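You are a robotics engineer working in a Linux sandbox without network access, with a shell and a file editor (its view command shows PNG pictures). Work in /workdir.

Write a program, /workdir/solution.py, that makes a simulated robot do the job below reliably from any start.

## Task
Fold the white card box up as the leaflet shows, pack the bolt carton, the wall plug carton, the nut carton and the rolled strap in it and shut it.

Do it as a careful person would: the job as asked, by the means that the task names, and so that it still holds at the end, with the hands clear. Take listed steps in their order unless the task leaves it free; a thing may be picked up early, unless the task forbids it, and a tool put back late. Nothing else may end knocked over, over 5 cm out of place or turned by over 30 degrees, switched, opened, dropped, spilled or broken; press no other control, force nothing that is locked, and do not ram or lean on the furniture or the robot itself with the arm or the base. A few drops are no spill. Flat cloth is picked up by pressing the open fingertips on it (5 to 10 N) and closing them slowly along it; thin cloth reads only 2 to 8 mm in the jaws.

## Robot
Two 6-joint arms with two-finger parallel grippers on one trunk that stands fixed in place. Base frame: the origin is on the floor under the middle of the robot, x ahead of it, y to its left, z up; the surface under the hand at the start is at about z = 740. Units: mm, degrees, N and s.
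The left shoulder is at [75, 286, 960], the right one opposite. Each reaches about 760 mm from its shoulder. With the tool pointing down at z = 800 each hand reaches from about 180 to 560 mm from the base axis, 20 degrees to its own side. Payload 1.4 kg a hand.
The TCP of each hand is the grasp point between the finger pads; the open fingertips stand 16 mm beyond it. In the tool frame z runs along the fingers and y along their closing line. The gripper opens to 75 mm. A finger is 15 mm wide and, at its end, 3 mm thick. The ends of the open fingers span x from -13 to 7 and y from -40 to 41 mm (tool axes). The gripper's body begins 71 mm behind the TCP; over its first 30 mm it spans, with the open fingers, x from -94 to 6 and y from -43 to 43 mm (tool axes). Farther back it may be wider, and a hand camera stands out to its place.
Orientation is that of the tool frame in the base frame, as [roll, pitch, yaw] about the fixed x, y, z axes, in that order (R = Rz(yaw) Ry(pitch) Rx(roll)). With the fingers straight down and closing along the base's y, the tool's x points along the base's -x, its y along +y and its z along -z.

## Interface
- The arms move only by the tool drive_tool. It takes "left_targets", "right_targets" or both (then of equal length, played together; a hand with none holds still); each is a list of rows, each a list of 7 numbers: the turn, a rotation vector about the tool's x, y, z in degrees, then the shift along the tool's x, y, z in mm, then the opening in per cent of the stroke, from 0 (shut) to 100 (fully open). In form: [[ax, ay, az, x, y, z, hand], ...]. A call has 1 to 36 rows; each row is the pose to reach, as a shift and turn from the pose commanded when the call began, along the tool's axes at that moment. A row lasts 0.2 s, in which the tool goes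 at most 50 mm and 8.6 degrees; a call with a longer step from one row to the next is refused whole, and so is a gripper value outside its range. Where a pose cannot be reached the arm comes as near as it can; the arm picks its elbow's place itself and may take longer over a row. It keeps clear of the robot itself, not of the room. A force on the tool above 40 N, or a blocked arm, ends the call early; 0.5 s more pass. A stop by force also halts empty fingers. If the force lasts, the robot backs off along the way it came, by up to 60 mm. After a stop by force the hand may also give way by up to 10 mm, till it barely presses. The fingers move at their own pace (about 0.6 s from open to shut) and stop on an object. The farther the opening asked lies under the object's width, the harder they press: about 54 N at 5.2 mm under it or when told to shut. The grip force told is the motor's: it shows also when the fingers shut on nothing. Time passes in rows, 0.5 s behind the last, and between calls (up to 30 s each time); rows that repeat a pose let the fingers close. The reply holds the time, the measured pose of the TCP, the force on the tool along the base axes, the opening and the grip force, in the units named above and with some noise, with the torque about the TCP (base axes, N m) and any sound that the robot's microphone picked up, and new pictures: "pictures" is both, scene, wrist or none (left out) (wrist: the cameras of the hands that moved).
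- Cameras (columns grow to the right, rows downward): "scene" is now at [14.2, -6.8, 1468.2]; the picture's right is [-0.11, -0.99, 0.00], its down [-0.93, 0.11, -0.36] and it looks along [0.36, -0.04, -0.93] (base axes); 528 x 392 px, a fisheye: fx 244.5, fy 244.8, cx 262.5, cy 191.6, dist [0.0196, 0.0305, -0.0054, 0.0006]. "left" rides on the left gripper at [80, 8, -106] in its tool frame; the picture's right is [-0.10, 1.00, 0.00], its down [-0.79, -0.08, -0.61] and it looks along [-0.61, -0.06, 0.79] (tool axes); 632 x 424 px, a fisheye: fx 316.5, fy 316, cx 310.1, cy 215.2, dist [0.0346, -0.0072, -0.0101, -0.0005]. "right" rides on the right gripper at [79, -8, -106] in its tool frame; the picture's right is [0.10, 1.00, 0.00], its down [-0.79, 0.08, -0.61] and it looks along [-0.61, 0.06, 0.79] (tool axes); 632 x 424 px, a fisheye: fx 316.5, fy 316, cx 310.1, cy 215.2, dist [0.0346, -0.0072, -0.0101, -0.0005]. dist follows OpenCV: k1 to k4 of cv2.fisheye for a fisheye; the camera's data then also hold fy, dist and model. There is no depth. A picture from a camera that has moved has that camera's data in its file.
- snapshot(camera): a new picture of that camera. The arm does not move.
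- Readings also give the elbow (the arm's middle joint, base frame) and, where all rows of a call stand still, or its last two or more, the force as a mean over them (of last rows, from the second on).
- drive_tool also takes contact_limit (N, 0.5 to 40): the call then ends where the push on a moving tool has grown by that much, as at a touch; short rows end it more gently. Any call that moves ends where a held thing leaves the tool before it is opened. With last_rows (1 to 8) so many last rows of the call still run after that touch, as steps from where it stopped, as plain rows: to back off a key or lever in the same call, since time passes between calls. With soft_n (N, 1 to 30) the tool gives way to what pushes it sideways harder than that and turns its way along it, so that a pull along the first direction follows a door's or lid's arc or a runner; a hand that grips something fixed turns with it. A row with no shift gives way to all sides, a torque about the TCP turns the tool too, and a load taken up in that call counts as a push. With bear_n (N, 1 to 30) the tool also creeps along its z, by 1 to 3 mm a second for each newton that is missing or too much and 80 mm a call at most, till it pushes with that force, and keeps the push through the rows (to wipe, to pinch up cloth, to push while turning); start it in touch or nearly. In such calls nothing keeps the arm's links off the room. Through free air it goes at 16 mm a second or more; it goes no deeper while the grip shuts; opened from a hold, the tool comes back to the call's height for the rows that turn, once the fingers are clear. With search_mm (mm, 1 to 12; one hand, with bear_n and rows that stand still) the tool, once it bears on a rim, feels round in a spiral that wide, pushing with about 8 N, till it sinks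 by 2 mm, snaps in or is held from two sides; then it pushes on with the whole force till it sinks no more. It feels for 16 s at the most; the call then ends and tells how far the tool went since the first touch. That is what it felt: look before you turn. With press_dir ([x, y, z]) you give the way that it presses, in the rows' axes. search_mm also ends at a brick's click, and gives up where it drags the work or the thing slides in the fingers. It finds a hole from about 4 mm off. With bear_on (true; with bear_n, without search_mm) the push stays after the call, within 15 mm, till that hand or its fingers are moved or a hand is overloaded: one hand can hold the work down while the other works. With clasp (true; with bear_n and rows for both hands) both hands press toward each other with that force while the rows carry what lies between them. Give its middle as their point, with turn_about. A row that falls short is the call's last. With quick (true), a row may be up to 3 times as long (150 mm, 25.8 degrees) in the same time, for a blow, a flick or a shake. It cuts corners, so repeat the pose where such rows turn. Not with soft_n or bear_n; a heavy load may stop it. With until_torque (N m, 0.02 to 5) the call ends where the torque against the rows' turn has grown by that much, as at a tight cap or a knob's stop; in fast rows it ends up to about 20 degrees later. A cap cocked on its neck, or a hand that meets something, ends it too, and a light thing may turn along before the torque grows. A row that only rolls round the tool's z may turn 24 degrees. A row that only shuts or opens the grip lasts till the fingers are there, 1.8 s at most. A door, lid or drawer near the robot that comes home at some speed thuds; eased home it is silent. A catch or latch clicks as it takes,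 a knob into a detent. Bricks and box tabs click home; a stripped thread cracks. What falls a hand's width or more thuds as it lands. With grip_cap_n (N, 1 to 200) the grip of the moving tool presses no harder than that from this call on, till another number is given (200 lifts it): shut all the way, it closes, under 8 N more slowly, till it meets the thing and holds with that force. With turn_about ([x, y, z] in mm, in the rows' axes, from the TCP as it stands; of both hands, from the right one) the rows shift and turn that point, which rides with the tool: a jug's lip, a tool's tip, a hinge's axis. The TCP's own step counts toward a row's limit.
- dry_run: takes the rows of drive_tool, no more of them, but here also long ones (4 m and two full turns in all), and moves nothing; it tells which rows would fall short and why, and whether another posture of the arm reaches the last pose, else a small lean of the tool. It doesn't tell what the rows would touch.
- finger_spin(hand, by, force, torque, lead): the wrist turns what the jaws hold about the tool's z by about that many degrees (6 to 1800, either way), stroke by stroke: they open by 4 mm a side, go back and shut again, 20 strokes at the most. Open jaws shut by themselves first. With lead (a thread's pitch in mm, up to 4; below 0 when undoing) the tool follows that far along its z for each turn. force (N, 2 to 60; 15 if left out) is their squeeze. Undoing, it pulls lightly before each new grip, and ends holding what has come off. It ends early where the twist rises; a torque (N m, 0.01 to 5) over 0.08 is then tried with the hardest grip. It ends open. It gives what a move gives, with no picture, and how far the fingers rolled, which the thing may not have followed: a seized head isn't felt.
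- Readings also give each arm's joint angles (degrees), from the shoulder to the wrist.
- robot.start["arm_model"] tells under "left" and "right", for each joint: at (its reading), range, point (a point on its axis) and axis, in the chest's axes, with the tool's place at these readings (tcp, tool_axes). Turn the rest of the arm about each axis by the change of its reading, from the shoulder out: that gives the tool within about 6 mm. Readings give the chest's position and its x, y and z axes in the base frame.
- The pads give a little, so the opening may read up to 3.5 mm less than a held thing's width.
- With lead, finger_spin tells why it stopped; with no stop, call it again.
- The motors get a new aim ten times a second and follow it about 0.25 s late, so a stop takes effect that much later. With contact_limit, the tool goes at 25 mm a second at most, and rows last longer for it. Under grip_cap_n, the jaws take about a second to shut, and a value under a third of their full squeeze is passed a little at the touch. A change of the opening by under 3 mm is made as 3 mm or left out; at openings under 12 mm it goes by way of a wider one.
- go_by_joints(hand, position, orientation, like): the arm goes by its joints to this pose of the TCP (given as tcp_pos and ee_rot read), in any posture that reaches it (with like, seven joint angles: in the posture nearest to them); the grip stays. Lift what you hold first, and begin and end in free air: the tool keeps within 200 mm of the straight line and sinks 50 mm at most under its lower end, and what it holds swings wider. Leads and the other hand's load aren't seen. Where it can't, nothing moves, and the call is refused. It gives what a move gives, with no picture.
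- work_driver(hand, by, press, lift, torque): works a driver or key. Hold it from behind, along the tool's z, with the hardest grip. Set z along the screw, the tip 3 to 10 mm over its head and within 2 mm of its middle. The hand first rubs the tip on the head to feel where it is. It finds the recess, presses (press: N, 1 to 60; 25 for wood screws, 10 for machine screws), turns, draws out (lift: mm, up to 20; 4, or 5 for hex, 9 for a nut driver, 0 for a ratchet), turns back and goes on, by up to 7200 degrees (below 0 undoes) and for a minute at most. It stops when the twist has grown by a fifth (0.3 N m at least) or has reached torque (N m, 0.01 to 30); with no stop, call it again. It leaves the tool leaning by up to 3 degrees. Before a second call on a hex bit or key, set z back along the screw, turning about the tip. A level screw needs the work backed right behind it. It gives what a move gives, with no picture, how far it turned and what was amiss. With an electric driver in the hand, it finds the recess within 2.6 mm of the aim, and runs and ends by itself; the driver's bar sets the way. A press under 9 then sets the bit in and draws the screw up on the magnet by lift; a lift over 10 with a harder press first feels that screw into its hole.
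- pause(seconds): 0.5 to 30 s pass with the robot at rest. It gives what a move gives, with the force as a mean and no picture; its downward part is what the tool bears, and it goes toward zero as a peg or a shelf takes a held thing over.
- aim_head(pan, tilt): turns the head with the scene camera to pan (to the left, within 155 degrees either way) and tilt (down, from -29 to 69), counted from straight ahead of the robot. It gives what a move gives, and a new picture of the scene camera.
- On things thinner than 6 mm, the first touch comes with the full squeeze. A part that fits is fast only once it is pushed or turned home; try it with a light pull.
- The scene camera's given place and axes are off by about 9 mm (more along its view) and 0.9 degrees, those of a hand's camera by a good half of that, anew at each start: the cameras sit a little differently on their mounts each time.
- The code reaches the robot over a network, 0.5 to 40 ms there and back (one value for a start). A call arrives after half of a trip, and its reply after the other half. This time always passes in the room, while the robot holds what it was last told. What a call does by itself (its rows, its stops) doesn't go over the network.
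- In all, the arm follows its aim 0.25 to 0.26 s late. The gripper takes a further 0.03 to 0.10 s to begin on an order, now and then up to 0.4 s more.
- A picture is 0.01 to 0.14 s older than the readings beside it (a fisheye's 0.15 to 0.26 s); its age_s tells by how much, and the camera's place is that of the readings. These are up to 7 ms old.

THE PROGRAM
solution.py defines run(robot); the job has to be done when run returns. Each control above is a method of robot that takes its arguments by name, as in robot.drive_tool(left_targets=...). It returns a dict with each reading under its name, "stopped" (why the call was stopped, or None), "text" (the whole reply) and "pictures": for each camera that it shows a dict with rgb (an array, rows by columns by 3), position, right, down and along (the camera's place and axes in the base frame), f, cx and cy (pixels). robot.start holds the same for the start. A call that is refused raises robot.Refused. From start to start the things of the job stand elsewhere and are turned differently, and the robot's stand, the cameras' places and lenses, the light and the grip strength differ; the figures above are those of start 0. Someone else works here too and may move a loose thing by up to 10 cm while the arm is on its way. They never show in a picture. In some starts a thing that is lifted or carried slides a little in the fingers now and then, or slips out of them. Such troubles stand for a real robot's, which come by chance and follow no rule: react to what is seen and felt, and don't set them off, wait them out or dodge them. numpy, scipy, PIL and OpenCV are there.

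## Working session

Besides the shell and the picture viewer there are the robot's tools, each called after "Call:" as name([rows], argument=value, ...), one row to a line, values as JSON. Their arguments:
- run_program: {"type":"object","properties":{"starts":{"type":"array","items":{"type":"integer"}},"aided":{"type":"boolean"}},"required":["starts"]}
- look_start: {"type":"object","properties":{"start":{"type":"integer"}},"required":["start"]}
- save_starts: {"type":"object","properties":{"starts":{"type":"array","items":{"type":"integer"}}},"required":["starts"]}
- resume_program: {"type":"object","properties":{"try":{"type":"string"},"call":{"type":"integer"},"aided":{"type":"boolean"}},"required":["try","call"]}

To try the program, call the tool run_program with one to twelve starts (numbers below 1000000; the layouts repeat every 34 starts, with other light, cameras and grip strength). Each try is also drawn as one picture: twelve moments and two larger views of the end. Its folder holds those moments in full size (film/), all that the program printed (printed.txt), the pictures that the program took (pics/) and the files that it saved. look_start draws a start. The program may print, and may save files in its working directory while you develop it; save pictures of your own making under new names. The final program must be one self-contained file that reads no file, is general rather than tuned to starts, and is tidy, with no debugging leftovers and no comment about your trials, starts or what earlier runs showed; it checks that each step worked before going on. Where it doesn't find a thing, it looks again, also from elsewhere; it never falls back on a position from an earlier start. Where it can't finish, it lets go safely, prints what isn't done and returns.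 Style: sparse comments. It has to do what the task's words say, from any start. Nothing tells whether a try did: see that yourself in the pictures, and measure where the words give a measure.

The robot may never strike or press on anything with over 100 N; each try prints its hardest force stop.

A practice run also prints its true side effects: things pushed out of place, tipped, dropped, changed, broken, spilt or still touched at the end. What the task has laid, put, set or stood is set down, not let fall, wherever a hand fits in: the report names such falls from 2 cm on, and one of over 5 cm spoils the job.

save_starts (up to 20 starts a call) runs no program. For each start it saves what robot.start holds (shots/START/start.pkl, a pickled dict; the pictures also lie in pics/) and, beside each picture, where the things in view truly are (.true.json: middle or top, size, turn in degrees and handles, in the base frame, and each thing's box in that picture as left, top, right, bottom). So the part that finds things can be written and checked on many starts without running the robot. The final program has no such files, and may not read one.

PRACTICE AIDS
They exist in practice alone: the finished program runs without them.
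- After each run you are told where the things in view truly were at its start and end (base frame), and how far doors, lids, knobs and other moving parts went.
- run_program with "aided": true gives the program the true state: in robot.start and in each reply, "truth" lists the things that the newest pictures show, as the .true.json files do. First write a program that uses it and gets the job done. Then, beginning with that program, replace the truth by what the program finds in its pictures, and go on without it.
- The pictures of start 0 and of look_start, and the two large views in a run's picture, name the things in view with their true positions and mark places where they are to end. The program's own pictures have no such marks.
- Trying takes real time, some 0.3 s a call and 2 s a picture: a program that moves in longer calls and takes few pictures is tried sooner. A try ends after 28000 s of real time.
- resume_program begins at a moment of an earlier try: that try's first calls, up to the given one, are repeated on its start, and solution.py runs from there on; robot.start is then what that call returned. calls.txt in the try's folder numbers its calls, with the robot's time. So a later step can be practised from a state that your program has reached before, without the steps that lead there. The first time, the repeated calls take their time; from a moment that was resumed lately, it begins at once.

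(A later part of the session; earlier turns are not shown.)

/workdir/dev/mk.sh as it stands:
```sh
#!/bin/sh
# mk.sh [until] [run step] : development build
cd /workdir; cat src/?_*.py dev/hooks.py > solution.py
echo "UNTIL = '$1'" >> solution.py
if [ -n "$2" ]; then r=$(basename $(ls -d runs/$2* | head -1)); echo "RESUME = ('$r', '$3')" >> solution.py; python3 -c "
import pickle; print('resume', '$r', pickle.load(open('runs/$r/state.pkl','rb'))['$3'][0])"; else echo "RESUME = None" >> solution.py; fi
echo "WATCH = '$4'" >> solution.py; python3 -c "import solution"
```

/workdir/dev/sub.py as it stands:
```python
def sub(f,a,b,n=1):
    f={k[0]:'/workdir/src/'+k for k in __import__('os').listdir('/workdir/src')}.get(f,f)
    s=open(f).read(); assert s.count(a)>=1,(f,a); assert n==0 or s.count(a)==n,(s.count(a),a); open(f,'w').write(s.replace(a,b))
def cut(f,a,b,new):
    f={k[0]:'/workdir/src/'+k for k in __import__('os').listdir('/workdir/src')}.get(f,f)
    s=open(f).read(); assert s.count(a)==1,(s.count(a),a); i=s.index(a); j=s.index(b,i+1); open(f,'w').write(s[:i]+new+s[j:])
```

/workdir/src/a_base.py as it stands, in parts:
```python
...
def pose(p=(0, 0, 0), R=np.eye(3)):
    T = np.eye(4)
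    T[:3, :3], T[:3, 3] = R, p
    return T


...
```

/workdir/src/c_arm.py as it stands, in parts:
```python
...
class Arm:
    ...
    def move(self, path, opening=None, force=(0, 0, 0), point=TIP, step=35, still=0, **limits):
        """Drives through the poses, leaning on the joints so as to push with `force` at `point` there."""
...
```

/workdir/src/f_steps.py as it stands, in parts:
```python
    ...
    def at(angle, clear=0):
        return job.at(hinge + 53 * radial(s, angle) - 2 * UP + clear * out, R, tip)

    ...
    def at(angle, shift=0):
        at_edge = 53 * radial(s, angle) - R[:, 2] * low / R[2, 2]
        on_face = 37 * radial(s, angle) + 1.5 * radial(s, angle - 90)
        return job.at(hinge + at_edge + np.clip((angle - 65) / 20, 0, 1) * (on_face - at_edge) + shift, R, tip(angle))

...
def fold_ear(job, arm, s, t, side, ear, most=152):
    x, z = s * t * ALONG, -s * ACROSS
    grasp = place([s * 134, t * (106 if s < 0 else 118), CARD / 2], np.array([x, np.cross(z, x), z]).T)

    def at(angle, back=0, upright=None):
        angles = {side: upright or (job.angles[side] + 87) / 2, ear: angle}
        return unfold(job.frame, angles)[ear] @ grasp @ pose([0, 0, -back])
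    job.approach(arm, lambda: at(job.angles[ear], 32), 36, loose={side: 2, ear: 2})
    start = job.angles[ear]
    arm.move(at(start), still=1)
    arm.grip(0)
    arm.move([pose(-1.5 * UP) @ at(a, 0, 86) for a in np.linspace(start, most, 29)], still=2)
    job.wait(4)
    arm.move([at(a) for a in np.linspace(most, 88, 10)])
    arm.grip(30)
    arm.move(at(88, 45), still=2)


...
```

View /workdir/pics/m.png

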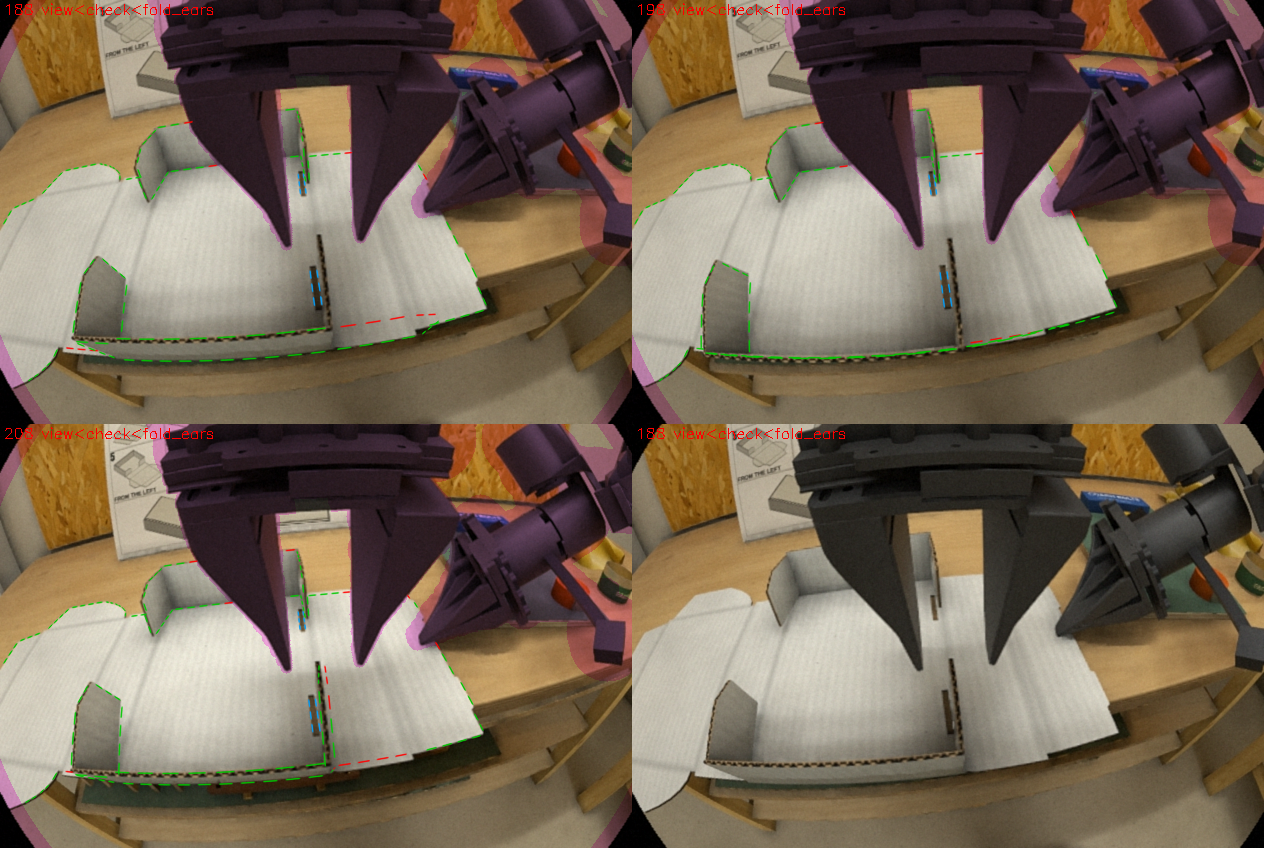

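```bash
cd /workdir; python3 - <<'E'
exec(open('dev/sub.py').read())
sub('src/f_steps.py',"""    arm.move(at(88, 45), still=2)
""","""    arm.move([at(88, 48), at(88, 52) @ pose([0, -30 * t, 0])], still=2)
""")
E
sh dev/mk.sh; grep -E "wing" runs/108_start303/notes.txt | cut -c1-170; grep -E "started" runs/108_start30[12]/notes.txt | cut -c1-170; grep "check<fold_sides" runs/108_start306/notes.txt | cut -c1-170; grep -h "\*" runs/108_*/notes.txt | grep -v "lock_tabs\|is_shut\|tuck_flap\|started" | cut -c1-170; python3 dev/fake.py 0 1 2 3 10 16 | cut -c1-150 | grep -v "hold<\|pull<"
```

```text
[238] == fold_wings clock 502.2
[242] fold_wings sr q 51 0.80 [406 214  59  18] err [-9.6  8.1  0.3  0.4]
[245] approach<fold_wing<fold_wings l q 26 0.85 [405 214  59  18] err [-10.2   8.    0.1   0.4] nw=4(0)
[254] check<fold_wings ls q 61 0.69 [405 216  59  20] err [-9.4  9.4  0.1 -0.3] nw=79(85)
[256] approach<fold_wing<fold_wings l q 48 0.71 [405 217  59  20] err [-9.7 10.2  0.2 -0.3] nw=78(85)*
[265] check<fold_wings ls q 67 0.74 [403 218  60  20] err [-9.2 10.4  0.5  0.3] lid=-3(-2) flap=0(-7)* nw=87(88)
[267] approach<fold_wing<fold_wings l q 32 0.79 [402 218  60  20] err [-10.2  11.1   1.2   0.3] lid=-5(-2) flap=0(-7)*
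[276] check<fold_wings ls q 87 0.73 [402 217  60  20] err [-11.3   9.5   1.    0.1] lid=-5(-1) flap=0(-8)* fw=87(85)
runs/108_start301/notes.txt:[178] started<fold_front r q 49 0.72 [387 249   1   0] err [  3.8 -12.2  -3.5  -0. ] wall=6(0) top=-5(5)*
runs/108_start301/notes.txt:[184] started<fold_front r q 49 0.73 [388 248   0   0] err [  4.6 -13.   -3.7  -0. ] wall=23(19) top=2(9)*
runs/108_start301/notes.txt:[195] started<fold_front r q 29 0.59 [387 248   0   0] err [  3.8 -12.8  -3.6  -0. ] wall=9(8) top=50(51)
runs/108_start302/notes.txt:[189] started<fold_front r q 51 0.79 [362 252   1   0] err [ 5.4 -4.7 -1.2  0. ] wall=6(0) top=-6(5)*
runs/108_start302/notes.txt:[195] started<fold_front r q 51 0.75 [362 252   1   0] err [ 5.4 -5.4 -1.2  0. ] wall=20(19) top=10(9)
runs/108_start302/notes.txt:[206] started<fold_front r q 32 0.65 [362 252   1   0] err [ 5.  -4.7 -1.3  0. ] wall=9(8) top=54(51) inner=-3(2)
[77] check<fold_sides l q 26 0.79 [388 239  -1   0] err [-4.9  2.6  0.6 -0. ] ns=38(37)
[88] check<fold_sides l q 37 0.71 [388 241  -1   0] err [-5.2  2.7  0.6 -0. ] ns=81(81)
[100] check<fold_sides l q 33 0.80 [389 241  -1   0] err [-1.8  1.8 -0.1 -0. ] fs=4(6)
[111] check<fold_sides l q 34 0.78 [389 243  -1   0] err [-2.2  2.8  0.4 -0. ] fs=21(19)
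[122] check<fold_sides l q 38 0.58 [388 244   0   0] err [-3.3  3.7  0.6 -0. ] fs=81(82)
[100] check<fold_sides l q 32 0.73 [393 247   0   0] err [-2.6 -4.5 -1.7 -0. ] fs=28(14)*
[103] approach<hold<fold_sides r q 18 0.60 [392 248   0   0] err [-4.1 -3.5 -1.5 -0. ] fs=29(14)*
[111] check<fold_sides l q 43 0.77 [392 248   0   0] err [-4.  -4.6 -0.7 -0. ] fs=3(11)*
[180] approach<catch<lift_front r q 40 0.70 [387 248   0   0] err [  4.3 -13.1  -3.6  -0. ] wall=5(0) top=-5(5)*
[229] locked<fold_front rs q 70 0.62 [385 246   1   0] err [  3.2 -11.9  -2.5  -0.1] top=90(89) inner=97(90)* ns=90(89) fs=90(89)
[191] approach<catch<lift_front r q 42 0.76 [363 252   1   0] err [ 5.6 -5.3 -1.2  0. ] wall=6(0) top=-6(5)*
[380] close<shut rs q 59 0.58 [409 170   6   0] err [ 4.1 -6.9 -1.3  0. ] flap=65(59)* nw=83
[212] locked<fold_front rs q 75 0.67 [391 250   0   0] err [-12.5   8.2   1.2  -0. ] wall=87(90) top=90(89) inner=97(90)* fs=90(89)
[256] approach<fold_wing<fold_wings l q 48 0.71 [405 217  59  20] err [-9.7 10.2  0.2 -0.3] nw=78(85)*
[265] check<fold_wings ls q 67 0.74 [403 218  60  20] err [-9.2 10.4  0.5  0.3] lid=-3(-2) flap=0(-7)* nw=87(88)
[267] approach<fold_wing<fold_wings l q 32 0.79 [402 218  60  20] err [-10.2  11.1   1.2   0.3] lid=-5(-2) flap=0(-7)*
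[276] check<fold_wings ls q 87 0.73 [402 217  60  20] err [-11.3   9.5   1.    0.1] lid=-5(-1) flap=0(-8)* fw=87(85)
[281] fold_flap sr q 64 0.87 [420 216  29   0] err [-8.6  9.8 -0.2 -1.5] flap=0(-7)*
[188] check<fold_ears l q 61 0.83 [388 254  -3   0] err [  9.8 -12.5  -2.1  -0. ] nfe=-0(88)*
[190] approach<fold_ear<fold_ears l q 18 0.46 [387 254  -3   0] err [  9.5 -12.4  -2.2  -0. ] nfe=-2(88)*
[198] check<fold_ears l q 65 0.86 [387 253  -3   0] err [  8.6 -12.8  -2.2  -0. ] ns=70(69) nfe=3(88)*
[200] approach<fold_ear<fold_ears l q 21 0.53 [386 253  -3   0] err [  8.4 -12.6  -2.1  -0. ] nfe=3(88)*
[273] locked<fold_front rs q 68 0.61 [386 253  -2   0] err [  9.8 -10.   -1.4  -0. ] top=90(90) inner=97(90)* ns=90(89) fs=92(89)
[425] close<shut rs q 58 0.57 [406 170   6   0] err [  7.2 -10.1  -2.2  -0. ] flap=64(58)*
[373] close<shut rs q 66 0.59 [411 168   6   0] err [-2.7  5.6  0.9  0. ] flap=64(57)*
[200] locked<fold_front rs q 70 0.64 [394 259   3   0] err [-16.7  13.7   2.3   0.1] top=90(89) inner=96(90)* fs=90(89)
[198] locked<fold_front rs q 76 0.69 [400 253   2   0] err [-1.1 -0.4 -0.4 -0. ] wall=87(90) top=90(89) inner=97(90)* ns=89(89)
[373] close<shut rs q 67 0.62 [410 167   6   0] err [-1.2 -1.1 -0.  -0. ] flap=64(58)*
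[216] locked<fold_front rs q 63 0.59 [387 253   2   0] err [-0.7 -0.5  0.2 -0. ] top=90(89) inner=96(90)* fs=90(89)
layout 0 310.0: all steps done
layout 1 310.0: all steps done
layout 2 260.0: all steps done
layout 3 260.0: all steps done
layout 10 210.0: all steps done
   travel<approach<catch left block=0
   catch<lift_side<fold_sides left block=-1
   bend_side<fold_sides left block=-1
   roll<fold_front right plate=-2
   travel<locked<fold_front right plate=-0
layout 16 360.0: all steps done
```

Call:
run_program(starts=[312,313,314,315,316,317,318,319,320,321,322,341], aided=true)

```text
start 312: the program ran to its end; ended at 889 s after 411 calls; force stops 0; side effects: none; picture: runs/109_start312/film.png
truly, at the start (base frame, mm): white card box middle [445.0, 88.0, 741.0], turned -9.0 degrees; bolt carton middle [628.0, -236.0, 763.0], turned -100.0 degrees; white card box inside top [445.0, 90.0, 743.0], turned -9.0 degrees; wall plug carton middle [553.0, -243.0, 763.0], turned -100.0 degrees; nut carton middle [490.0, -182.0, 763.0], turned -100.0 degrees; rolled strap middle [417.0, -246.0, 763.0], turned -100.0 degrees; white card box left side middle [318.0, 107.0, 741.0], turned to -0.0 degrees (shut 90.0, open 0.0); white card box left front ear middle [303.0, 5.0, 741.0], turned to -0.0 degrees (shut 90.0, open 0.0); white card box left back ear middle [333.0, 208.0, 741.0], turned to 0.0 degrees (shut 90.0, open 0.0); white card box front wall middle [429.0, -14.0, 741.0], turned to -0.0 degrees (shut 90.0, open 0.0); white card box inner wall middle [421.0, -73.0, 741.0], turned to -0.0 degrees (shut 90.0, open 0.0); white card box wall top middle [425.0, -44.0, 741.0], turned to -0.0 degrees (shut 90.0, open 0.0); fittings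 board middle [525.0, -218.0, 746.0], turned -100.0 degrees; wax tin middle [420.0, -415.0, 761.0], turned -90.0 degrees; white card box back wall middle [460.0, 190.0, 741.0], turned to -0.0 degrees (shut 90.0, open 0.0); white card box left lid wing middle [359.0, 308.0, 741.0], turned to 0.0 degrees (shut 90.0, open 0.0)
truly, at the end (base frame, mm): wax pad middle [380.0, -488.0, 750.0], turned -90.0 degrees; wax tin lid middle [420.0, -560.0, 746.0], turned -90.0 degrees; wax tin middle [420.0, -415.0, 761.0], turned -90.0 degrees; white card box back wall middle [413.0, 235.0, 768.0], turned to 88.9 degrees (shut 90.0, open 0.0); white card box left lid wing middle [320.0, 156.0, 773.0], turned to 88.0 degrees (shut 90.0, open 0.0); white card box lid middle [417.0, 164.0, 793.0], turned to 92.2 degrees (shut 90.0, open 0.0); white card box left side middle [316.0, 153.0, 768.0], turned to 89.4 degrees (shut 90.0, open 0.0); duster middle [620.0, -496.0, 762.0], its own corners [[696.0, -574.0, 741.0], [727.0, -462.0, 743.0], [573.0, -438.0, 741.0], [548.0, -629.0, 741.0]], 28% lying open; white card box right side middle [519.0, 163.0, 768.0], turned to 89.4 degrees (shut 90.0, open 0.0); fittings board middle [525.0, -218.0, 746.0], turned -100.0 degrees
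truly, parts that move: white card box left side turns from 90 (shut) to 0 (open) degrees: -0 at the start, -0 to 138.4 on the way, 89.4 at the end; white card box left front ear turns from 90 (shut) to 0 (open) degrees: -0 at the start, -7.7 to 151.6 on the way, 89.6 at the end; white card box left back ear turns from 90 (shut) to 0 (open) degrees: 0 at the start, -7.6 to 151.4 on the way, 90.9 at the end; white card box front wall turns from 90 (shut) to 0 (open) degrees: -0 at the start, -3.6 to 90.5 on the way, 89.5 at the end; white card box inner wall turns from 90 (shut) to 0 (open) degrees: -0 at the start, -1.3 to 109.8 on the way, 93.6 at the end; white card box wall top turns from 90 (shut) to 0 (open) degrees: -0 at the start, -0.2 to 97 on the way, 85.6 at the end; white card box back wall turns from 90 (shut) to 0 (open) degrees: -0 at the start, -1.3 to 90.5 on the way, 88.9 at the end; white card box left lid wing turns from 90 (shut) to 0 (open) degrees: 0 at the start, 0 to 144.6 on the way, 88 at the end
all steps done

start 313: the program ran to its end; ended at 845 s after 400 calls; force stops 0; side effects: none; picture: runs/109_start313/film.png
truly, at the start (base frame, mm): white card box middle [402.0, 169.0, 741.0], turned -14.0 degrees; bolt carton middle [536.0, -152.0, 763.0], turned -93.0 degrees; white card box inside top [402.0, 171.0, 743.0], turned -14.0 degrees; wall plug carton middle [462.0, -168.0, 763.0], turned -93.0 degrees; nut carton middle [393.0, -114.0, 763.0], turned -93.0 degrees; rolled strap middle [328.0, -185.0, 763.0], turned -93.0 degrees; fittings board middle [431.0, -146.0, 746.0], turned -93.0 degrees; white card box left front ear middle [252.0, 102.0, 741.0], turned to -0.0 degrees (shut 90.0,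 open 0.0); white card box front wall middle [376.0, 69.0, 741.0], turned to -0.0 degrees (shut 90.0, open 0.0); white card box wall top middle [368.0, 40.0, 741.0], turned to -0.0 degrees (shut 90.0, open 0.0); white card box left side middle [277.0, 201.0, 741.0], turned to -0.0 degrees (shut 90.0, open 0.0); white card box inner wall middle [361.0, 12.0, 741.0], turned to -0.0 degrees (shut 90.0, open 0.0); wax tin middle [370.0, -365.0, 761.0], turned -90.0 degrees; white card box left back ear middle [303.0, 301.0, 741.0], turned to 0.0 degrees (shut 90.0, open 0.0); white card box back wall middle [427.0, 269.0, 741.0], turned to -0.0 degrees (shut 90.0, open 0.0); white card box right front ear middle [500.0, 38.0, 741.0], turned to -0.0 degrees (shut 90.0, open 0.0)
truly, at the end (base frame, mm): wax tin lid middle [370.0, -510.0, 746.0], turned -90.0 degrees; wax pad middle [330.0, -438.0, 750.0], turned -90.0 degrees; wax tin middle [370.0, -365.0, 761.0], turned -90.0 degrees; duster middle [570.0, -446.0, 762.0], its own corners [[646.0, -524.0, 741.0], [677.0, -412.0, 743.0], [523.0, -388.0, 741.0], [498.0, -579.0, 741.0]], 28% lying open; white card box back wall middle [397.0, 250.0, 768.0], turned to 88.8 degrees (shut 90.0, open 0.0); white card box left lid wing middle [309.0, 166.0, 773.0], turned to 88.0 degrees (shut 90.0, open 0.0); white card box lid middle [405.0, 180.0, 793.0], turned to 92.4 degrees (shut 90.0, open 0.0); white card box left side middle [305.0, 162.0, 768.0], turned to 89.4 degrees (shut 90.0, open 0.0); white card box right side middle [507.0, 186.0, 768.0], turned to 89.4 degrees (shut 90.0, open 0.0); fittings board middle [431.0, -146.0, 746.0], turned -93.0 degrees
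truly, parts that move: white card box left front ear turns from 90 (shut) to 0 (open) degrees: -0 at the start, -7.4 to 151.9 on the way, 89.6 at the end; white card box front wall turns from 90 (shut) to 0 (open) degrees: -0 at the start, -3.4 to 90.5 on the way, 89.5 at the end; white card box wall top turns from 90 (shut) to 0 (open) degrees: -0 at the start, -0.3 to 97 on the way, 86.3 at the end; white card box left side turns from 90 (shut) to 0 (open) degrees: -0 at the start, -0 to 138.3 on the way, 89.4 at the end; white card box inner wall turns from 90 (shut) to 0 (open) degrees: -0 at the start, -1.6 to 109.3 on the way, 92.9 at the end; white card box left back ear turns from 90 (shut) to 0 (open) degrees: 0 at the start, -7.4 to 152.1 on the way, 90.8 at the end; white card box back wall turns from 90 (shut) to 0 (open) degrees: -0 at the start, -1.5 to 90.5 on the way, 88.8 at the end; white card box right front ear turns from 90 (shut) to 0 (open) degrees: -0 at the start, -14.9 to 151.5 on the way, 89.6 at the end
all steps done

start 314: the program ran to its end; ended at 868 s after 412 calls; force stops 0; side effects: none; picture: runs/109_start314/film.png
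truly, at the start (base frame, mm): white card box middle [430.0, 139.0, 741.0], turned 2.0 degrees; bolt carton middle [522.0, -155.0, 763.0], turned 106.0 degrees; white card box inside top [430.0, 141.0, 743.0], turned 2.0 degrees; wall plug carton middle [586.0, -115.0, 763.0], turned 106.0 degrees; nut carton middle [669.0, -143.0, 763.0], turned 106.0 degrees; rolled strap middle [707.0, -54.0, 763.0], turned 106.0 degrees; white card box left side middle [302.0, 134.0, 741.0], turned to -0.0 degrees (shut 90.0, open 0.0); white card box left front ear middle [306.0, 31.0, 741.0], turned to -0.0 degrees (shut 90.0, open 0.0); white card box left back ear middle [298.0, 236.0, 741.0], turned to 0.0 degrees (shut 90.0, open 0.0); wax tin middle [420.0, -315.0, 761.0], turned -90.0 degrees; white card box inner wall middle [437.0, -23.0, 741.0], turned to -0.0 degrees (shut 90.0, open 0.0); white card box front wall middle [434.0, 36.0, 741.0], turned to -0.0 degrees (shut 90.0, open 0.0); white card box wall top middle [436.0, 6.0, 741.0], turned to -0.0 degrees (shut 90.0, open 0.0); wax pad middle [380.0, -388.0, 750.0], turned -90.0 degrees; white card box back wall middle [426.0, 242.0, 741.0], turned to -0.0 degrees (shut 90.0, open 0.0); white card box left lid wing middle [305.0, 339.0, 741.0], turned to 0.0 degrees (shut 90.0, open 0.0)
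truly, at the end (base frame, mm): wax tin lid middle [420.0, -460.0, 746.0], turned -90.0 degrees; wax pad middle [380.0, -388.0, 750.0], turned -90.0 degrees; wax tin middle [420.0, -315.0, 761.0], turned -90.0 degrees; white card box back wall middle [399.0, 258.0, 768.0], turned to 88.3 degrees (shut 90.0, open 0.0); duster middle [620.0, -396.0, 762.0], its own corners [[696.0, -474.0, 741.0], [727.0, -362.0, 743.0], [573.0, -338.0, 741.0], [548.0, -529.0, 741.0]], 28% lying open; white card box left lid wing middle [313.0, 171.0, 773.0], turned to 88.0 degrees (shut 90.0, open 0.0); white card box lid middle [409.0, 188.0, 793.0], turned to 92.8 degrees (shut 90.0, open 0.0); white card box left side middle [309.0, 167.0, 768.0], turned to 89.4 degrees (shut 90.0, open 0.0); white card box right side middle [511.0, 195.0, 768.0], turned to 89.4 degrees (shut 90.0, open 0.0)
truly, parts that move: white card box left side turns from 90 (shut) to 0 (open) degrees: -0 at the start, -0 to 137.2 on the way, 89.4 at the end; white card box left front ear turns from 90 (shut) to 0 (open) degrees: -0 at the start, -5.2 to 151.7 on the way, 89.6 at the end; white card box left back ear turns from 90 (shut) to 0 (open) degrees: 0 at the start, -5.2 to 152 on the way, 90.1 at the end; white card box inner wall turns from 90 (shut) to 0 (open) degrees: -0 at the start, -1.4 to 109.3 on the way, 94.1 at the end; white card box front wall turns from 90 (shut) to 0 (open) degrees: -0 at the start, -3.6 to 90.9 on the way, 89.5 at the end; white card box wall top turns from 90 (shut) to 0 (open) degrees: -0 at the start, -0.2 to 96.2 on the way, 85.1 at the end; white card box back wall turns from 90 (shut) to 0 (open) degrees: -0 at the start, -1.3 to 90.5 on the way, 88.3 at the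 end; white card box left lid wing turns from 90 (shut) to 0 (open) degrees: 0 at the start, 0 to 144.3 on the way, 88 at the end
all steps done

start 315: the program ran to its end; ended at 816 s after 370 calls; force stops 1, the hardest at 40 N; side effects: none; picture: runs/109_start315/film.png
truly, at the start (base frame, mm): white card box middle [438.0, 267.0, 741.0], turned 6.0 degrees; bolt carton middle [363.0, -94.0, 763.0], turned 102.0 degrees; white card box inside top [438.0, 269.0, 743.0], turned 6.0 degrees; wall plug carton middle [430.0, -59.0, 763.0], turned 102.0 degrees; nut carton middle [511.0, -93.0, 763.0], turned 102.0 degrees; rolled strap middle [555.0, -7.0, 763.0], turned 102.0 degrees; wax tin lid middle [370.0, -410.0, 746.0], turned -90.0 degrees; white card box left front ear middle [322.0, 151.0, 741.0], turned to -0.0 degrees (shut 90.0, open 0.0); wax pad middle [330.0, -338.0, 750.0], turned -90.0 degrees; white card box left side middle [311.0, 253.0, 741.0], turned to 0.0 degrees (shut 90.0, open 0.0); wax tin middle [370.0, -265.0, 761.0], turned -90.0 degrees; white card box front wall middle [450.0, 164.0, 741.0], turned to -0.0 degrees (shut 90.0, open 0.0); white card box wall top middle [453.0, 135.0, 741.0], turned to -0.0 degrees (shut 90.0, open 0.0); white card box inner wall middle [456.0, 106.0, 741.0], turned to -0.0 degrees (shut 90.0, open 0.0); white card box left back ear middle [300.0, 355.0, 741.0], turned to 0.0 degrees (shut 90.0, open 0.0); white card box back wall middle [427.0, 370.0, 741.0], turned to -0.0 degrees (shut 90.0, open 0.0)
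truly, at the end (base frame, mm): wax tin lid middle [370.0, -410.0, 746.0], turned -90.0 degrees; wax pad middle [330.0, -338.0, 750.0], turned -90.0 degrees; wax tin middle [370.0, -265.0, 761.0], turned -90.0 degrees; white card box back wall middle [388.0, 255.0, 768.0], turned to 89.3 degrees (shut 90.0, open 0.0); duster middle [570.0, -346.0, 762.0], its own corners [[646.0, -424.0, 741.0], [677.0, -311.0, 743.0], [523.0, -288.0, 741.0], [499.0, -478.0, 741.0]], 28% lying open; white card box left lid wing middle [300.0, 170.0, 772.0], turned to 88.0 degrees (shut 90.0, open 0.0); white card box lid middle [396.0, 184.0, 793.0], turned to 92.3 degrees (shut 90.0, open 0.0); white card box left side middle [296.0, 167.0, 768.0], turned to 89.5 degrees (shut 90.0, open 0.0); white card box right side middle [498.0, 191.0, 768.0], turned to 89.5 degrees (shut 90.0, open 0.0)
truly, parts that move: white card box left front ear turns from 90 (shut) to 0 (open) degrees: -0 at the start, -4 to 151.6 on the way, 89.6 at the end; white card box left side turns from 90 (shut) to 0 (open) degrees: 0 at the start, 0 to 136.6 on the way, 89.5 at the end; white card box front wall turns from 90 (shut) to 0 (open) degrees: -0 at the start, -2.4 to 90.5 on the way, 89.5 at the end; white card box wall top turns from 90 (shut) to 0 (open) degrees: -0 at the start, -0.2 to 97.2 on the way, 86.3 at the end; white card box inner wall turns from 90 (shut) to 0 (open) degrees: -0 at the start, -0 to 109.4 on the way, 92.9 at the end; white card box left back ear turns from 90 (shut) to 0 (open) degrees: 0 at the start, -4 to 151.8 on the way, 91 at the end; white card box back wall turns from 90 (shut) to 0 (open) degrees: -0 at the start, -1.3 to 90.5 on the way, 89.3 at the end;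 white card box left lid wing turns from 90 (shut) to 0 (open) degrees: 0 at the start, 0 to 144.6 on the way, 88 at the end
all steps done

start 316: the program ran to its end; ended at 920 s after 431 calls; force stops 0; side effects: none; picture: runs/109_start316/film.png
truly, at the start (base frame, mm): white card box middle [343.0, 126.0, 741.0], turned 8.0 degrees; bolt carton middle [501.0, -151.0, 763.0], turned -82.0 degrees; white card box inside top [342.0, 127.0, 743.0], turned 8.0 degrees; wall plug carton middle [431.0, -182.0, 763.0], turned -82.0 degrees; nut carton middle [353.0, -143.0, 763.0], turned -82.0 degrees; rolled strap middle [303.0, -226.0, 763.0], turned -82.0 degrees; white card box left front ear middle [231.0, 6.0, 741.0], turned to -0.0 degrees (shut 90.0, open 0.0); white card box left side middle [216.0, 107.0, 741.0], turned to -0.0 degrees (shut 90.0, open 0.0); white card box front wall middle [357.0, 24.0, 741.0], turned to -0.0 degrees (shut 90.0, open 0.0); white card box wall top middle [362.0, -6.0, 741.0], turned to -0.0 degrees (shut 90.0, open 0.0); white card box inner wall middle [366.0, -35.0, 741.0], turned to -0.0 degrees (shut 90.0, open 0.0); white card box left back ear middle [201.0, 209.0, 741.0], turned to 0.0 degrees (shut 90.0, open 0.0); fittings board middle [397.0, -167.0, 746.0], turned -82.0 degrees; white card box back wall middle [328.0, 228.0, 741.0], turned to -0.0 degrees (shut 90.0, open 0.0); wax tin middle [320.0, -365.0, 761.0], turned -90.0 degrees; white card box right front ear middle [484.0, 43.0, 741.0], turned to -0.0 degrees (shut 90.0, open 0.0)
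truly, at the end (base frame, mm): wax tin lid middle [320.0, -510.0, 746.0], turned -90.0 degrees; wax pad middle [280.0, -438.0, 750.0], turned -90.0 degrees; wax tin middle [320.0, -365.0, 761.0], turned -90.0 degrees; duster middle [520.0, -446.0, 762.0], its own corners [[596.0, -524.0, 741.0], [627.0, -412.0, 743.0], [473.0, -388.0, 741.0], [448.0, -579.0, 741.0]], 28% lying open; white card box back wall middle [400.0, 250.0, 768.0], turned to 89.1 degrees (shut 90.0, open 0.0); white card box left lid wing middle [310.0, 167.0, 772.0], turned to 88.0 degrees (shut 90.0, open 0.0); white card box lid middle [407.0, 179.0, 793.0], turned to 92.4 degrees (shut 90.0, open 0.0); white card box left side middle [306.0, 164.0, 768.0], turned to 89.5 degrees (shut 90.0, open 0.0); fittings board middle [397.0, -167.0, 746.0], turned -82.0 degrees; white card box right side middle [509.0, 183.0, 768.0], turned to 89.5 degrees (shut 90.0, open 0.0)
truly, parts that move: white card box left front ear turns from 90 (shut) to 0 (open) degrees: -0 at the start, -16.8 to 151.5 on the way, 89.6 at the end; white card box left side turns from 90 (shut) to 0 (open) degrees: -0 at the start, -0 to 142.3 on the way, 89.5 at the end; white card box front wall turns from 90 (shut) to 0 (open) degrees: -0 at the start, -3.8 to 90.5 on the way, 89.5 at the end; white card box wall top turns from 90 (shut) to 0 (open) degrees: -0 at the start, -0.2 to 97.3 on the way, 85.3 at the end; white card box inner wall turns from 90 (shut) to 0 (open) degrees: -0 at the start, -0 to 110 on the way, 93.9 at the end; white card box left back ear turns from 90 (shut) to 0 (open) degrees: 0 at the start, -16.8 to 151.9 on the way, 90.7 at the end; white card box back wall turns from 90 (shut) to 0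 (open) degrees: -0 at the start, -1.3 to 90.5 on the way, 89.1 at the end; white card box right front ear turns from 90 (shut) to 0 (open) degrees: -0 at the start, -10.9 to 151.7 on the way, 89.6 at the end
all steps done

start 317: the program ran to its end; ended at 869 s after 400 calls; force stops 0; side effects: none; picture: runs/109_start317/film.png
truly, at the start (base frame, mm): white card box middle [474.0, 171.0, 741.0], turned 0.0 degrees; bolt carton middle [597.0, -144.0, 763.0], turned -74.0 degrees; white card box inside top [474.0, 173.0, 743.0], turned 0.0 degrees; wall plug carton middle [533.0, -184.0, 763.0], turned -74.0 degrees; nut carton middle [450.0, -156.0, 763.0], turned -74.0 degrees; rolled strap middle [412.0, -245.0, 763.0], turned -74.0 degrees; white card box left front ear middle [346.0, 68.0, 741.0], turned to -0.0 degrees (shut 90.0, open 0.0); white card box left side middle [346.0, 171.0, 741.0], turned to 0.0 degrees (shut 90.0, open 0.0); fittings board middle [497.0, -173.0, 746.0], turned -74.0 degrees; white card box left back ear middle [345.0, 273.0, 741.0], turned to 0.0 degrees (shut 90.0, open 0.0); white card box front wall middle [474.0, 68.0, 741.0], turned to -0.0 degrees (shut 90.0, open 0.0); white card box wall top middle [474.0, 38.0, 741.0], turned to -0.0 degrees (shut 90.0, open 0.0); wax tin middle [420.0, -365.0, 761.0], turned -90.0 degrees; white card box inner wall middle [475.0, 9.0, 741.0], turned to -0.0 degrees (shut 90.0, open 0.0); white card box back wall middle [473.0, 274.0, 741.0], turned to -0.0 degrees (shut 90.0, open 0.0); wax pad middle [380.0, -438.0, 750.0], turned -90.0 degrees
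truly, at the end (base frame, mm): wax pad middle [380.0, -438.0, 750.0], turned -90.0 degrees; wax tin lid middle [420.0, -510.0, 746.0], turned -90.0 degrees; wax tin middle [420.0, -365.0, 761.0], turned -90.0 degrees; white card box back wall middle [398.0, 246.0, 768.0], turned to 87.7 degrees (shut 90.0, open 0.0); duster middle [620.0, -446.0, 762.0], its own corners [[696.0, -524.0, 741.0], [727.0, -412.0, 743.0], [573.0, -388.0, 741.0], [548.0, -579.0, 741.0]], 28% lying open; white card box left lid wing middle [309.0, 163.0, 773.0], turned to 88.0 degrees (shut 90.0, open 0.0); white card box lid middle [405.0, 176.0, 793.0], turned to 93.2 degrees (shut 90.0, open 0.0); white card box left side middle [305.0, 158.0, 768.0], turned to 89.4 degrees (shut 90.0, open 0.0); fittings board middle [497.0, -173.0, 746.0], turned -74.0 degrees; white card box right side middle [507.0, 180.0, 768.0], turned to 89.4 degrees (shut 90.0, open 0.0)
truly, parts that move: white card box left front ear turns from 90 (shut) to 0 (open) degrees: -0 at the start, -3.5 to 151.4 on the way, 89.6 at the end; white card box left side turns from 90 (shut) to 0 (open) degrees: 0 at the start, 0 to 136.3 on the way, 89.4 at the end; white card box left back ear turns from 90 (shut) to 0 (open) degrees: 0 at the start, -3.5 to 152.3 on the way, 89.6 at the end; white card box front wall turns from 90 (shut) to 0 (open) degrees: -0 at the start, -4.5 to 90.7 on the way, 89.5 at the end; white card box wall top turns from 90 (shut) to 0 (open) degrees: -0 at the start, -0.1 to 97 on the way, 86.3 at the end; white card box inner wall turns from 90 (shut) to 0 (open) degrees: -0 at the start, -0 to 109.2 on the way, 92.9 at the end; white card box back wall turns from 90 (shut) to 0 (open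) degrees: -0 at the start, -1.4 to 90.5 on the way, 87.7 at the end; white card box left lid wing turns from 90 (shut) to 0 (open) degrees: 0 at the start, 0 to 144.3 on the way, 88 at the end
all steps done

start 318: the program ran to its end; ended at 849 s after 400 calls; force stops 0; side effects: none; picture: runs/109_start318/film.png
truly, at the start (base frame, mm): white card box middle [428.0, 228.0, 741.0], turned 10.0 degrees; bolt carton middle [678.0, -83.0, 763.0], turned -80.0 degrees; white card box inside top [428.0, 229.0, 743.0], turned 10.0 degrees; wall plug carton middle [609.0, -115.0, 763.0], turned -80.0 degrees; nut carton middle [530.0, -79.0, 763.0], turned -80.0 degrees; rolled strap middle [483.0, -163.0, 763.0], turned -80.0 degrees; white card box left front ear middle [320.0, 104.0, 741.0], turned to -0.0 degrees (shut 90.0, open 0.0); white card box left side middle [302.0, 205.0, 741.0], turned to 0.0 degrees (shut 90.0, open 0.0); wax tin middle [370.0, -265.0, 761.0], turned -90.0 degrees; white card box front wall middle [446.0, 126.0, 741.0], turned to -0.0 degrees (shut 90.0, open 0.0); white card box wall top middle [451.0, 97.0, 741.0], turned to -0.0 degrees (shut 90.0, open 0.0); white card box inner wall middle [456.0, 68.0, 741.0], turned to -0.0 degrees (shut 90.0, open 0.0); white card box left back ear middle [284.0, 306.0, 741.0], turned to 0.0 degrees (shut 90.0, open 0.0); wax pad middle [330.0, -338.0, 750.0], turned -90.0 degrees; white card box back wall middle [410.0, 329.0, 741.0], turned to -0.0 degrees (shut 90.0, open 0.0); fittings board middle [574.0, -101.0, 746.0], turned -80.0 degrees
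truly, at the end (base frame, mm): wax tin lid middle [370.0, -410.0, 746.0], turned -90.0 degrees; wax pad middle [330.0, -338.0, 750.0], turned -90.0 degrees; wax tin middle [370.0, -265.0, 761.0], turned -90.0 degrees; white card box back wall middle [405.0, 250.0, 768.0], turned to 87.9 degrees (shut 90.0, open 0.0); duster middle [570.0, -346.0, 762.0], its own corners [[646.0, -424.0, 741.0], [677.0, -312.0, 743.0], [523.0, -288.0, 741.0], [498.0, -479.0, 741.0]], 28% lying open; white card box left lid wing middle [316.0, 166.0, 774.0], turned to 88.0 degrees (shut 90.0, open 0.0); white card box lid middle [413.0, 179.0, 794.0], turned to 92.5 degrees (shut 90.0, open 0.0); white card box left side middle [313.0, 161.0, 768.0], turned to 89.3 degrees (shut 90.0, open 0.0); white card box right side middle [515.0, 184.0, 768.0], turned to 89.3 degrees (shut 90.0, open 0.0)
truly, parts that move: white card box left front ear turns from 90 (shut) to 0 (open) degrees: -0 at the start, -6.7 to 151.8 on the way, 89.6 at the end; white card box left side turns from 90 (shut) to 0 (open) degrees: 0 at the start, 0 to 137.9 on the way, 89.3 at the end; white card box front wall turns from 90 (shut) to 0 (open) degrees: -0 at the start, -5.2 to 90.5 on the way, 89.5 at the end; white card box wall top turns from 90 (shut) to 0 (open) degrees: -0 at the start, -0.1 to 97.2 on the way, 85.5 at the end; white card box inner wall turns from 90 (shut) to 0 (open) degrees: -0 at the start, -0 to 109.3 on the way, 93.8 at the end; white card box left back ear turns from 90 (shut) to 0 (open) degrees: 0 at the start, -6.7 to 151.7 on the way, 89.7 at the end; white card box back wall turns from 90 (shut) to 0 (open) degrees: -0 at the start, -1.4 to 90.5 on the way, 87.9 at the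 end; white card box lid flap turns from 90 (shut) to 0 (open) degrees: 0 at the start, -12.9 to 103.5 on the way, 87.3 at the end
all steps done

start 319: the program ran to its end; ended at 895 s after 417 calls; force stops 0; side effects: none; picture: runs/109_start319/film.png
truly, at the start (base frame, mm): white card box middle [405.0, 223.0, 741.0], turned 1.0 degrees; bolt carton middle [688.0, -135.0, 763.0], turned -83.0 degrees; white card box inside top [405.0, 224.0, 743.0], turned 1.0 degrees; wall plug carton middle [618.0, -164.0, 763.0], turned -83.0 degrees; nut carton middle [540.0, -123.0, 763.0], turned -83.0 degrees; rolled strap middle [489.0, -205.0, 763.0], turned -83.0 degrees; wax tin lid middle [370.0, -460.0, 746.0], turned -90.0 degrees; wax pad middle [330.0, -388.0, 750.0], turned -90.0 degrees; white card box left front ear middle [279.0, 118.0, 741.0], turned to -0.0 degrees (shut 90.0, open 0.0); white card box left side middle [277.0, 221.0, 741.0], turned to 0.0 degrees (shut 90.0, open 0.0); wax tin middle [370.0, -315.0, 761.0], turned -90.0 degrees; white card box wall top middle [407.0, 90.0, 741.0], turned to -0.0 degrees (shut 90.0, open 0.0); white card box inner wall middle [408.0, 60.0, 741.0], turned to -0.0 degrees (shut 90.0, open 0.0); white card box front wall middle [407.0, 119.0, 741.0], turned to -0.0 degrees (shut 90.0, open 0.0); duster middle [570.0, -396.0, 762.0], its own corners [[646.0, -474.0, 741.0], [677.0, -362.0, 743.0], [523.0, -338.0, 741.0], [498.0, -529.0, 741.0]], 28% lying open; white card box left back ear middle [276.0, 323.0, 741.0], turned to 0.0 degrees (shut 90.0, open 0.0)
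truly, at the end (base frame, mm): wax tin lid middle [370.0, -460.0, 746.0], turned -90.0 degrees; wax pad middle [330.0, -388.0, 750.0], turned -90.0 degrees; wax tin middle [370.0, -315.0, 761.0], turned -90.0 degrees; white card box back wall middle [402.0, 244.0, 768.0], turned to 88.1 degrees (shut 90.0, open 0.0); duster middle [570.0, -396.0, 762.0], its own corners [[646.0, -474.0, 741.0], [677.0, -362.0, 743.0], [523.0, -338.0, 741.0], [498.0, -529.0, 741.0]], 28% lying open; white card box left lid wing middle [312.0, 161.0, 773.0], turned to 88.0 degrees (shut 90.0, open 0.0); white card box lid middle [409.0, 173.0, 793.0], turned to 93.2 degrees (shut 90.0, open 0.0); white card box left side middle [308.0, 157.0, 768.0], turned to 89.5 degrees (shut 90.0, open 0.0); white card box right side middle [511.0, 176.0, 768.0], turned to 89.5 degrees (shut 90.0, open 0.0)
truly, parts that move: white card box left front ear turns from 90 (shut) to 0 (open) degrees: -0 at the start, -2.3 to 151.6 on the way, 89.6 at the end; white card box left side turns from 90 (shut) to 0 (open) degrees: 0 at the start, 0 to 135.6 on the way, 89.5 at the end; white card box wall top turns from 90 (shut) to 0 (open) degrees: -0 at the start, -0.3 to 97.1 on the way, 85.6 at the end; white card box inner wall turns from 90 (shut) to 0 (open) degrees: -0 at the start, -0 to 109.6 on the way, 93.7 at the end; white card box front wall turns from 90 (shut) to 0 (open) degrees: -0 at the start, -4.9 to 90.5 on the way, 89.5 at the end; white card box left back ear turns from 90 (shut) to 0 (open) degrees: 0 at the start, -2.5 to 152.3 on the way, 90 at the end; white card box left lid wing turns from 90 (shut) to 0 (open) degrees: 0 at the start, -2.9 to 144.1 on the way, 88 at the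 end; white card box lid flap turns from 90 (shut) to 0 (open) degrees: 0 at the start, -13.5 to 109 on the way, 86.7 at the end
all steps done

start 320: the program ran to its end; ended at 930 s after 446 calls; force stops 1, the hardest at 40 N; side effects: none; picture: runs/109_start320/film.png
truly, at the start (base frame, mm): white card box middle [433.0, 189.0, 741.0], turned -3.0 degrees; bolt carton middle [385.0, -138.0, 763.0], turned 90.0 degrees; white card box inside top [433.0, 190.0, 743.0], turned -3.0 degrees; wall plug carton middle [458.0, -118.0, 763.0], turned 90.0 degrees; nut carton middle [530.0, -167.0, 763.0], turned 90.0 degrees; rolled strap middle [590.0, -92.0, 763.0], turned 90.0 degrees; white card box left front ear middle [300.0, 92.0, 741.0], turned to -0.0 degrees (shut 90.0, open 0.0); white card box left side middle [305.0, 195.0, 741.0], turned to 0.0 degrees (shut 90.0, open 0.0); white card box front wall middle [428.0, 85.0, 741.0], turned to -0.0 degrees (shut 90.0, open 0.0); white card box wall top middle [426.0, 56.0, 741.0], turned to -0.0 degrees (shut 90.0, open 0.0); wax pad middle [330.0, -388.0, 750.0], turned -90.0 degrees; wax tin lid middle [370.0, -460.0, 746.0], turned -90.0 degrees; white card box inner wall middle [425.0, 26.0, 741.0], turned to -0.0 degrees (shut 90.0, open 0.0); white card box left back ear middle [310.0, 297.0, 741.0], turned to 0.0 degrees (shut 90.0, open 0.0); wax tin middle [370.0, -315.0, 761.0], turned -90.0 degrees; white card box back wall middle [438.0, 292.0, 741.0], turned to -0.0 degrees (shut 90.0, open 0.0)
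truly, at the end (base frame, mm): wax tin lid middle [370.0, -460.0, 746.0], turned -90.0 degrees; wax pad middle [330.0, -388.0, 750.0], turned -90.0 degrees; wax tin middle [370.0, -315.0, 761.0], turned -90.0 degrees; white card box back wall middle [407.0, 246.0, 768.0], turned to 87.9 degrees (shut 90.0, open 0.0); duster middle [570.0, -396.0, 762.0], its own corners [[646.0, -474.0, 741.0], [677.0, -361.0, 743.0], [523.0, -338.0, 741.0], [499.0, -528.0, 741.0]], 28% lying open; white card box left lid wing middle [317.0, 163.0, 772.0], turned to 88.0 degrees (shut 90.0, open 0.0); white card box lid middle [414.0, 175.0, 792.0], turned to 93.8 degrees (shut 90.0, open 0.0); white card box left side middle [314.0, 158.0, 768.0], turned to 89.6 degrees (shut 90.0, open 0.0); white card box right side middle [516.0, 179.0, 768.0], turned to 89.6 degrees (shut 90.0, open 0.0)
truly, parts that move: white card box left front ear turns from 90 (shut) to 0 (open) degrees: -0 at the start, -1.4 to 152.1 on the way, 89.6 at the end; white card box left side turns from 90 (shut) to 0 (open) degrees: 0 at the start, 0 to 135 on the way, 89.6 at the end; white card box front wall turns from 90 (shut) to 0 (open) degrees: -0 at the start, -5.1 to 90.5 on the way, 89.5 at the end; white card box wall top turns from 90 (shut) to 0 (open) degrees: -0 at the start, -0.1 to 97.2 on the way, 85.7 at the end; white card box inner wall turns from 90 (shut) to 0 (open) degrees: -0 at the start, -0 to 110.2 on the way, 93.5 at the end; white card box left back ear turns from 90 (shut) to 0 (open) degrees: 0 at the start, -1.3 to 152.6 on the way, 89.9 at the end; white card box back wall turns from 90 (shut) to 0 (open) degrees: -0 at the start, -1.3 to 90.5 on the way, 87.9 at the end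; white card box left lid wing turns from 90 (shut) to 0 (open) degrees: 0 at the start, 0 to 144.6 on the way, 88 at the end
all steps done

start 321: the program ran to its end; ended at 831 s after 386 calls; force stops 0; side effects: none; picture: runs/109_start321/film.png
truly, at the start (base frame, mm): white card box middle [404.0, 123.0, 741.0], turned -14.0 degrees; bolt carton middle [548.0, -298.0, 763.0], turned 172.0 degrees; white card box inside top [404.0, 125.0, 743.0], turned -14.0 degrees; wall plug carton middle [538.0, -222.0, 763.0], turned 172.0 degrees; nut carton middle [597.0, -158.0, 763.0], turned 172.0 degrees; rolled strap middle [531.0, -87.0, 763.0], turned 172.0 degrees; white card box left front ear middle [255.0, 54.0, 741.0], turned to -0.0 degrees (shut 90.0, open 0.0); white card box left side middle [280.0, 154.0, 741.0], turned to -0.0 degrees (shut 90.0, open 0.0); white card box front wall middle [379.0, 23.0, 741.0], turned to -0.0 degrees (shut 90.0, open 0.0); white card box wall top middle [372.0, -6.0, 741.0], turned to -0.0 degrees (shut 90.0, open 0.0); white card box inner wall middle [365.0, -35.0, 741.0], turned to -0.0 degrees (shut 90.0, open 0.0); wax tin middle [370.0, -365.0, 761.0], turned -90.0 degrees; white card box left back ear middle [304.0, 253.0, 741.0], turned to 0.0 degrees (shut 90.0, open 0.0); fittings board middle [562.0, -193.0, 746.0], turned 172.0 degrees; white card box back wall middle [429.0, 223.0, 741.0], turned to -0.0 degrees (shut 90.0, open 0.0); white card box right front ear middle [504.0, -7.0, 741.0], turned to -0.0 degrees (shut 90.0, open 0.0)
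truly, at the end (base frame, mm): wax tin lid middle [370.0, -510.0, 746.0], turned -90.0 degrees; wax pad middle [330.0, -438.0, 750.0], turned -90.0 degrees; wax tin middle [370.0, -365.0, 761.0], turned -90.0 degrees; white card box back wall middle [410.0, 237.0, 768.0], turned to 88.5 degrees (shut 90.0, open 0.0); duster middle [570.0, -446.0, 762.0], its own corners [[646.0, -524.0, 741.0], [677.0, -412.0, 743.0], [523.0, -388.0, 741.0], [498.0, -579.0, 741.0]], 28% lying open; white card box left lid wing middle [318.0, 156.0, 772.0], turned to 88.0 degrees (shut 90.0, open 0.0); white card box lid middle [416.0, 166.0, 792.0], turned to 93.2 degrees (shut 90.0, open 0.0); white card box left side middle [315.0, 152.0, 768.0], turned to 89.5 degrees (shut 90.0, open 0.0); white card box right side middle [517.0, 167.0, 768.0], turned to 89.5 degrees (shut 90.0, open 0.0)
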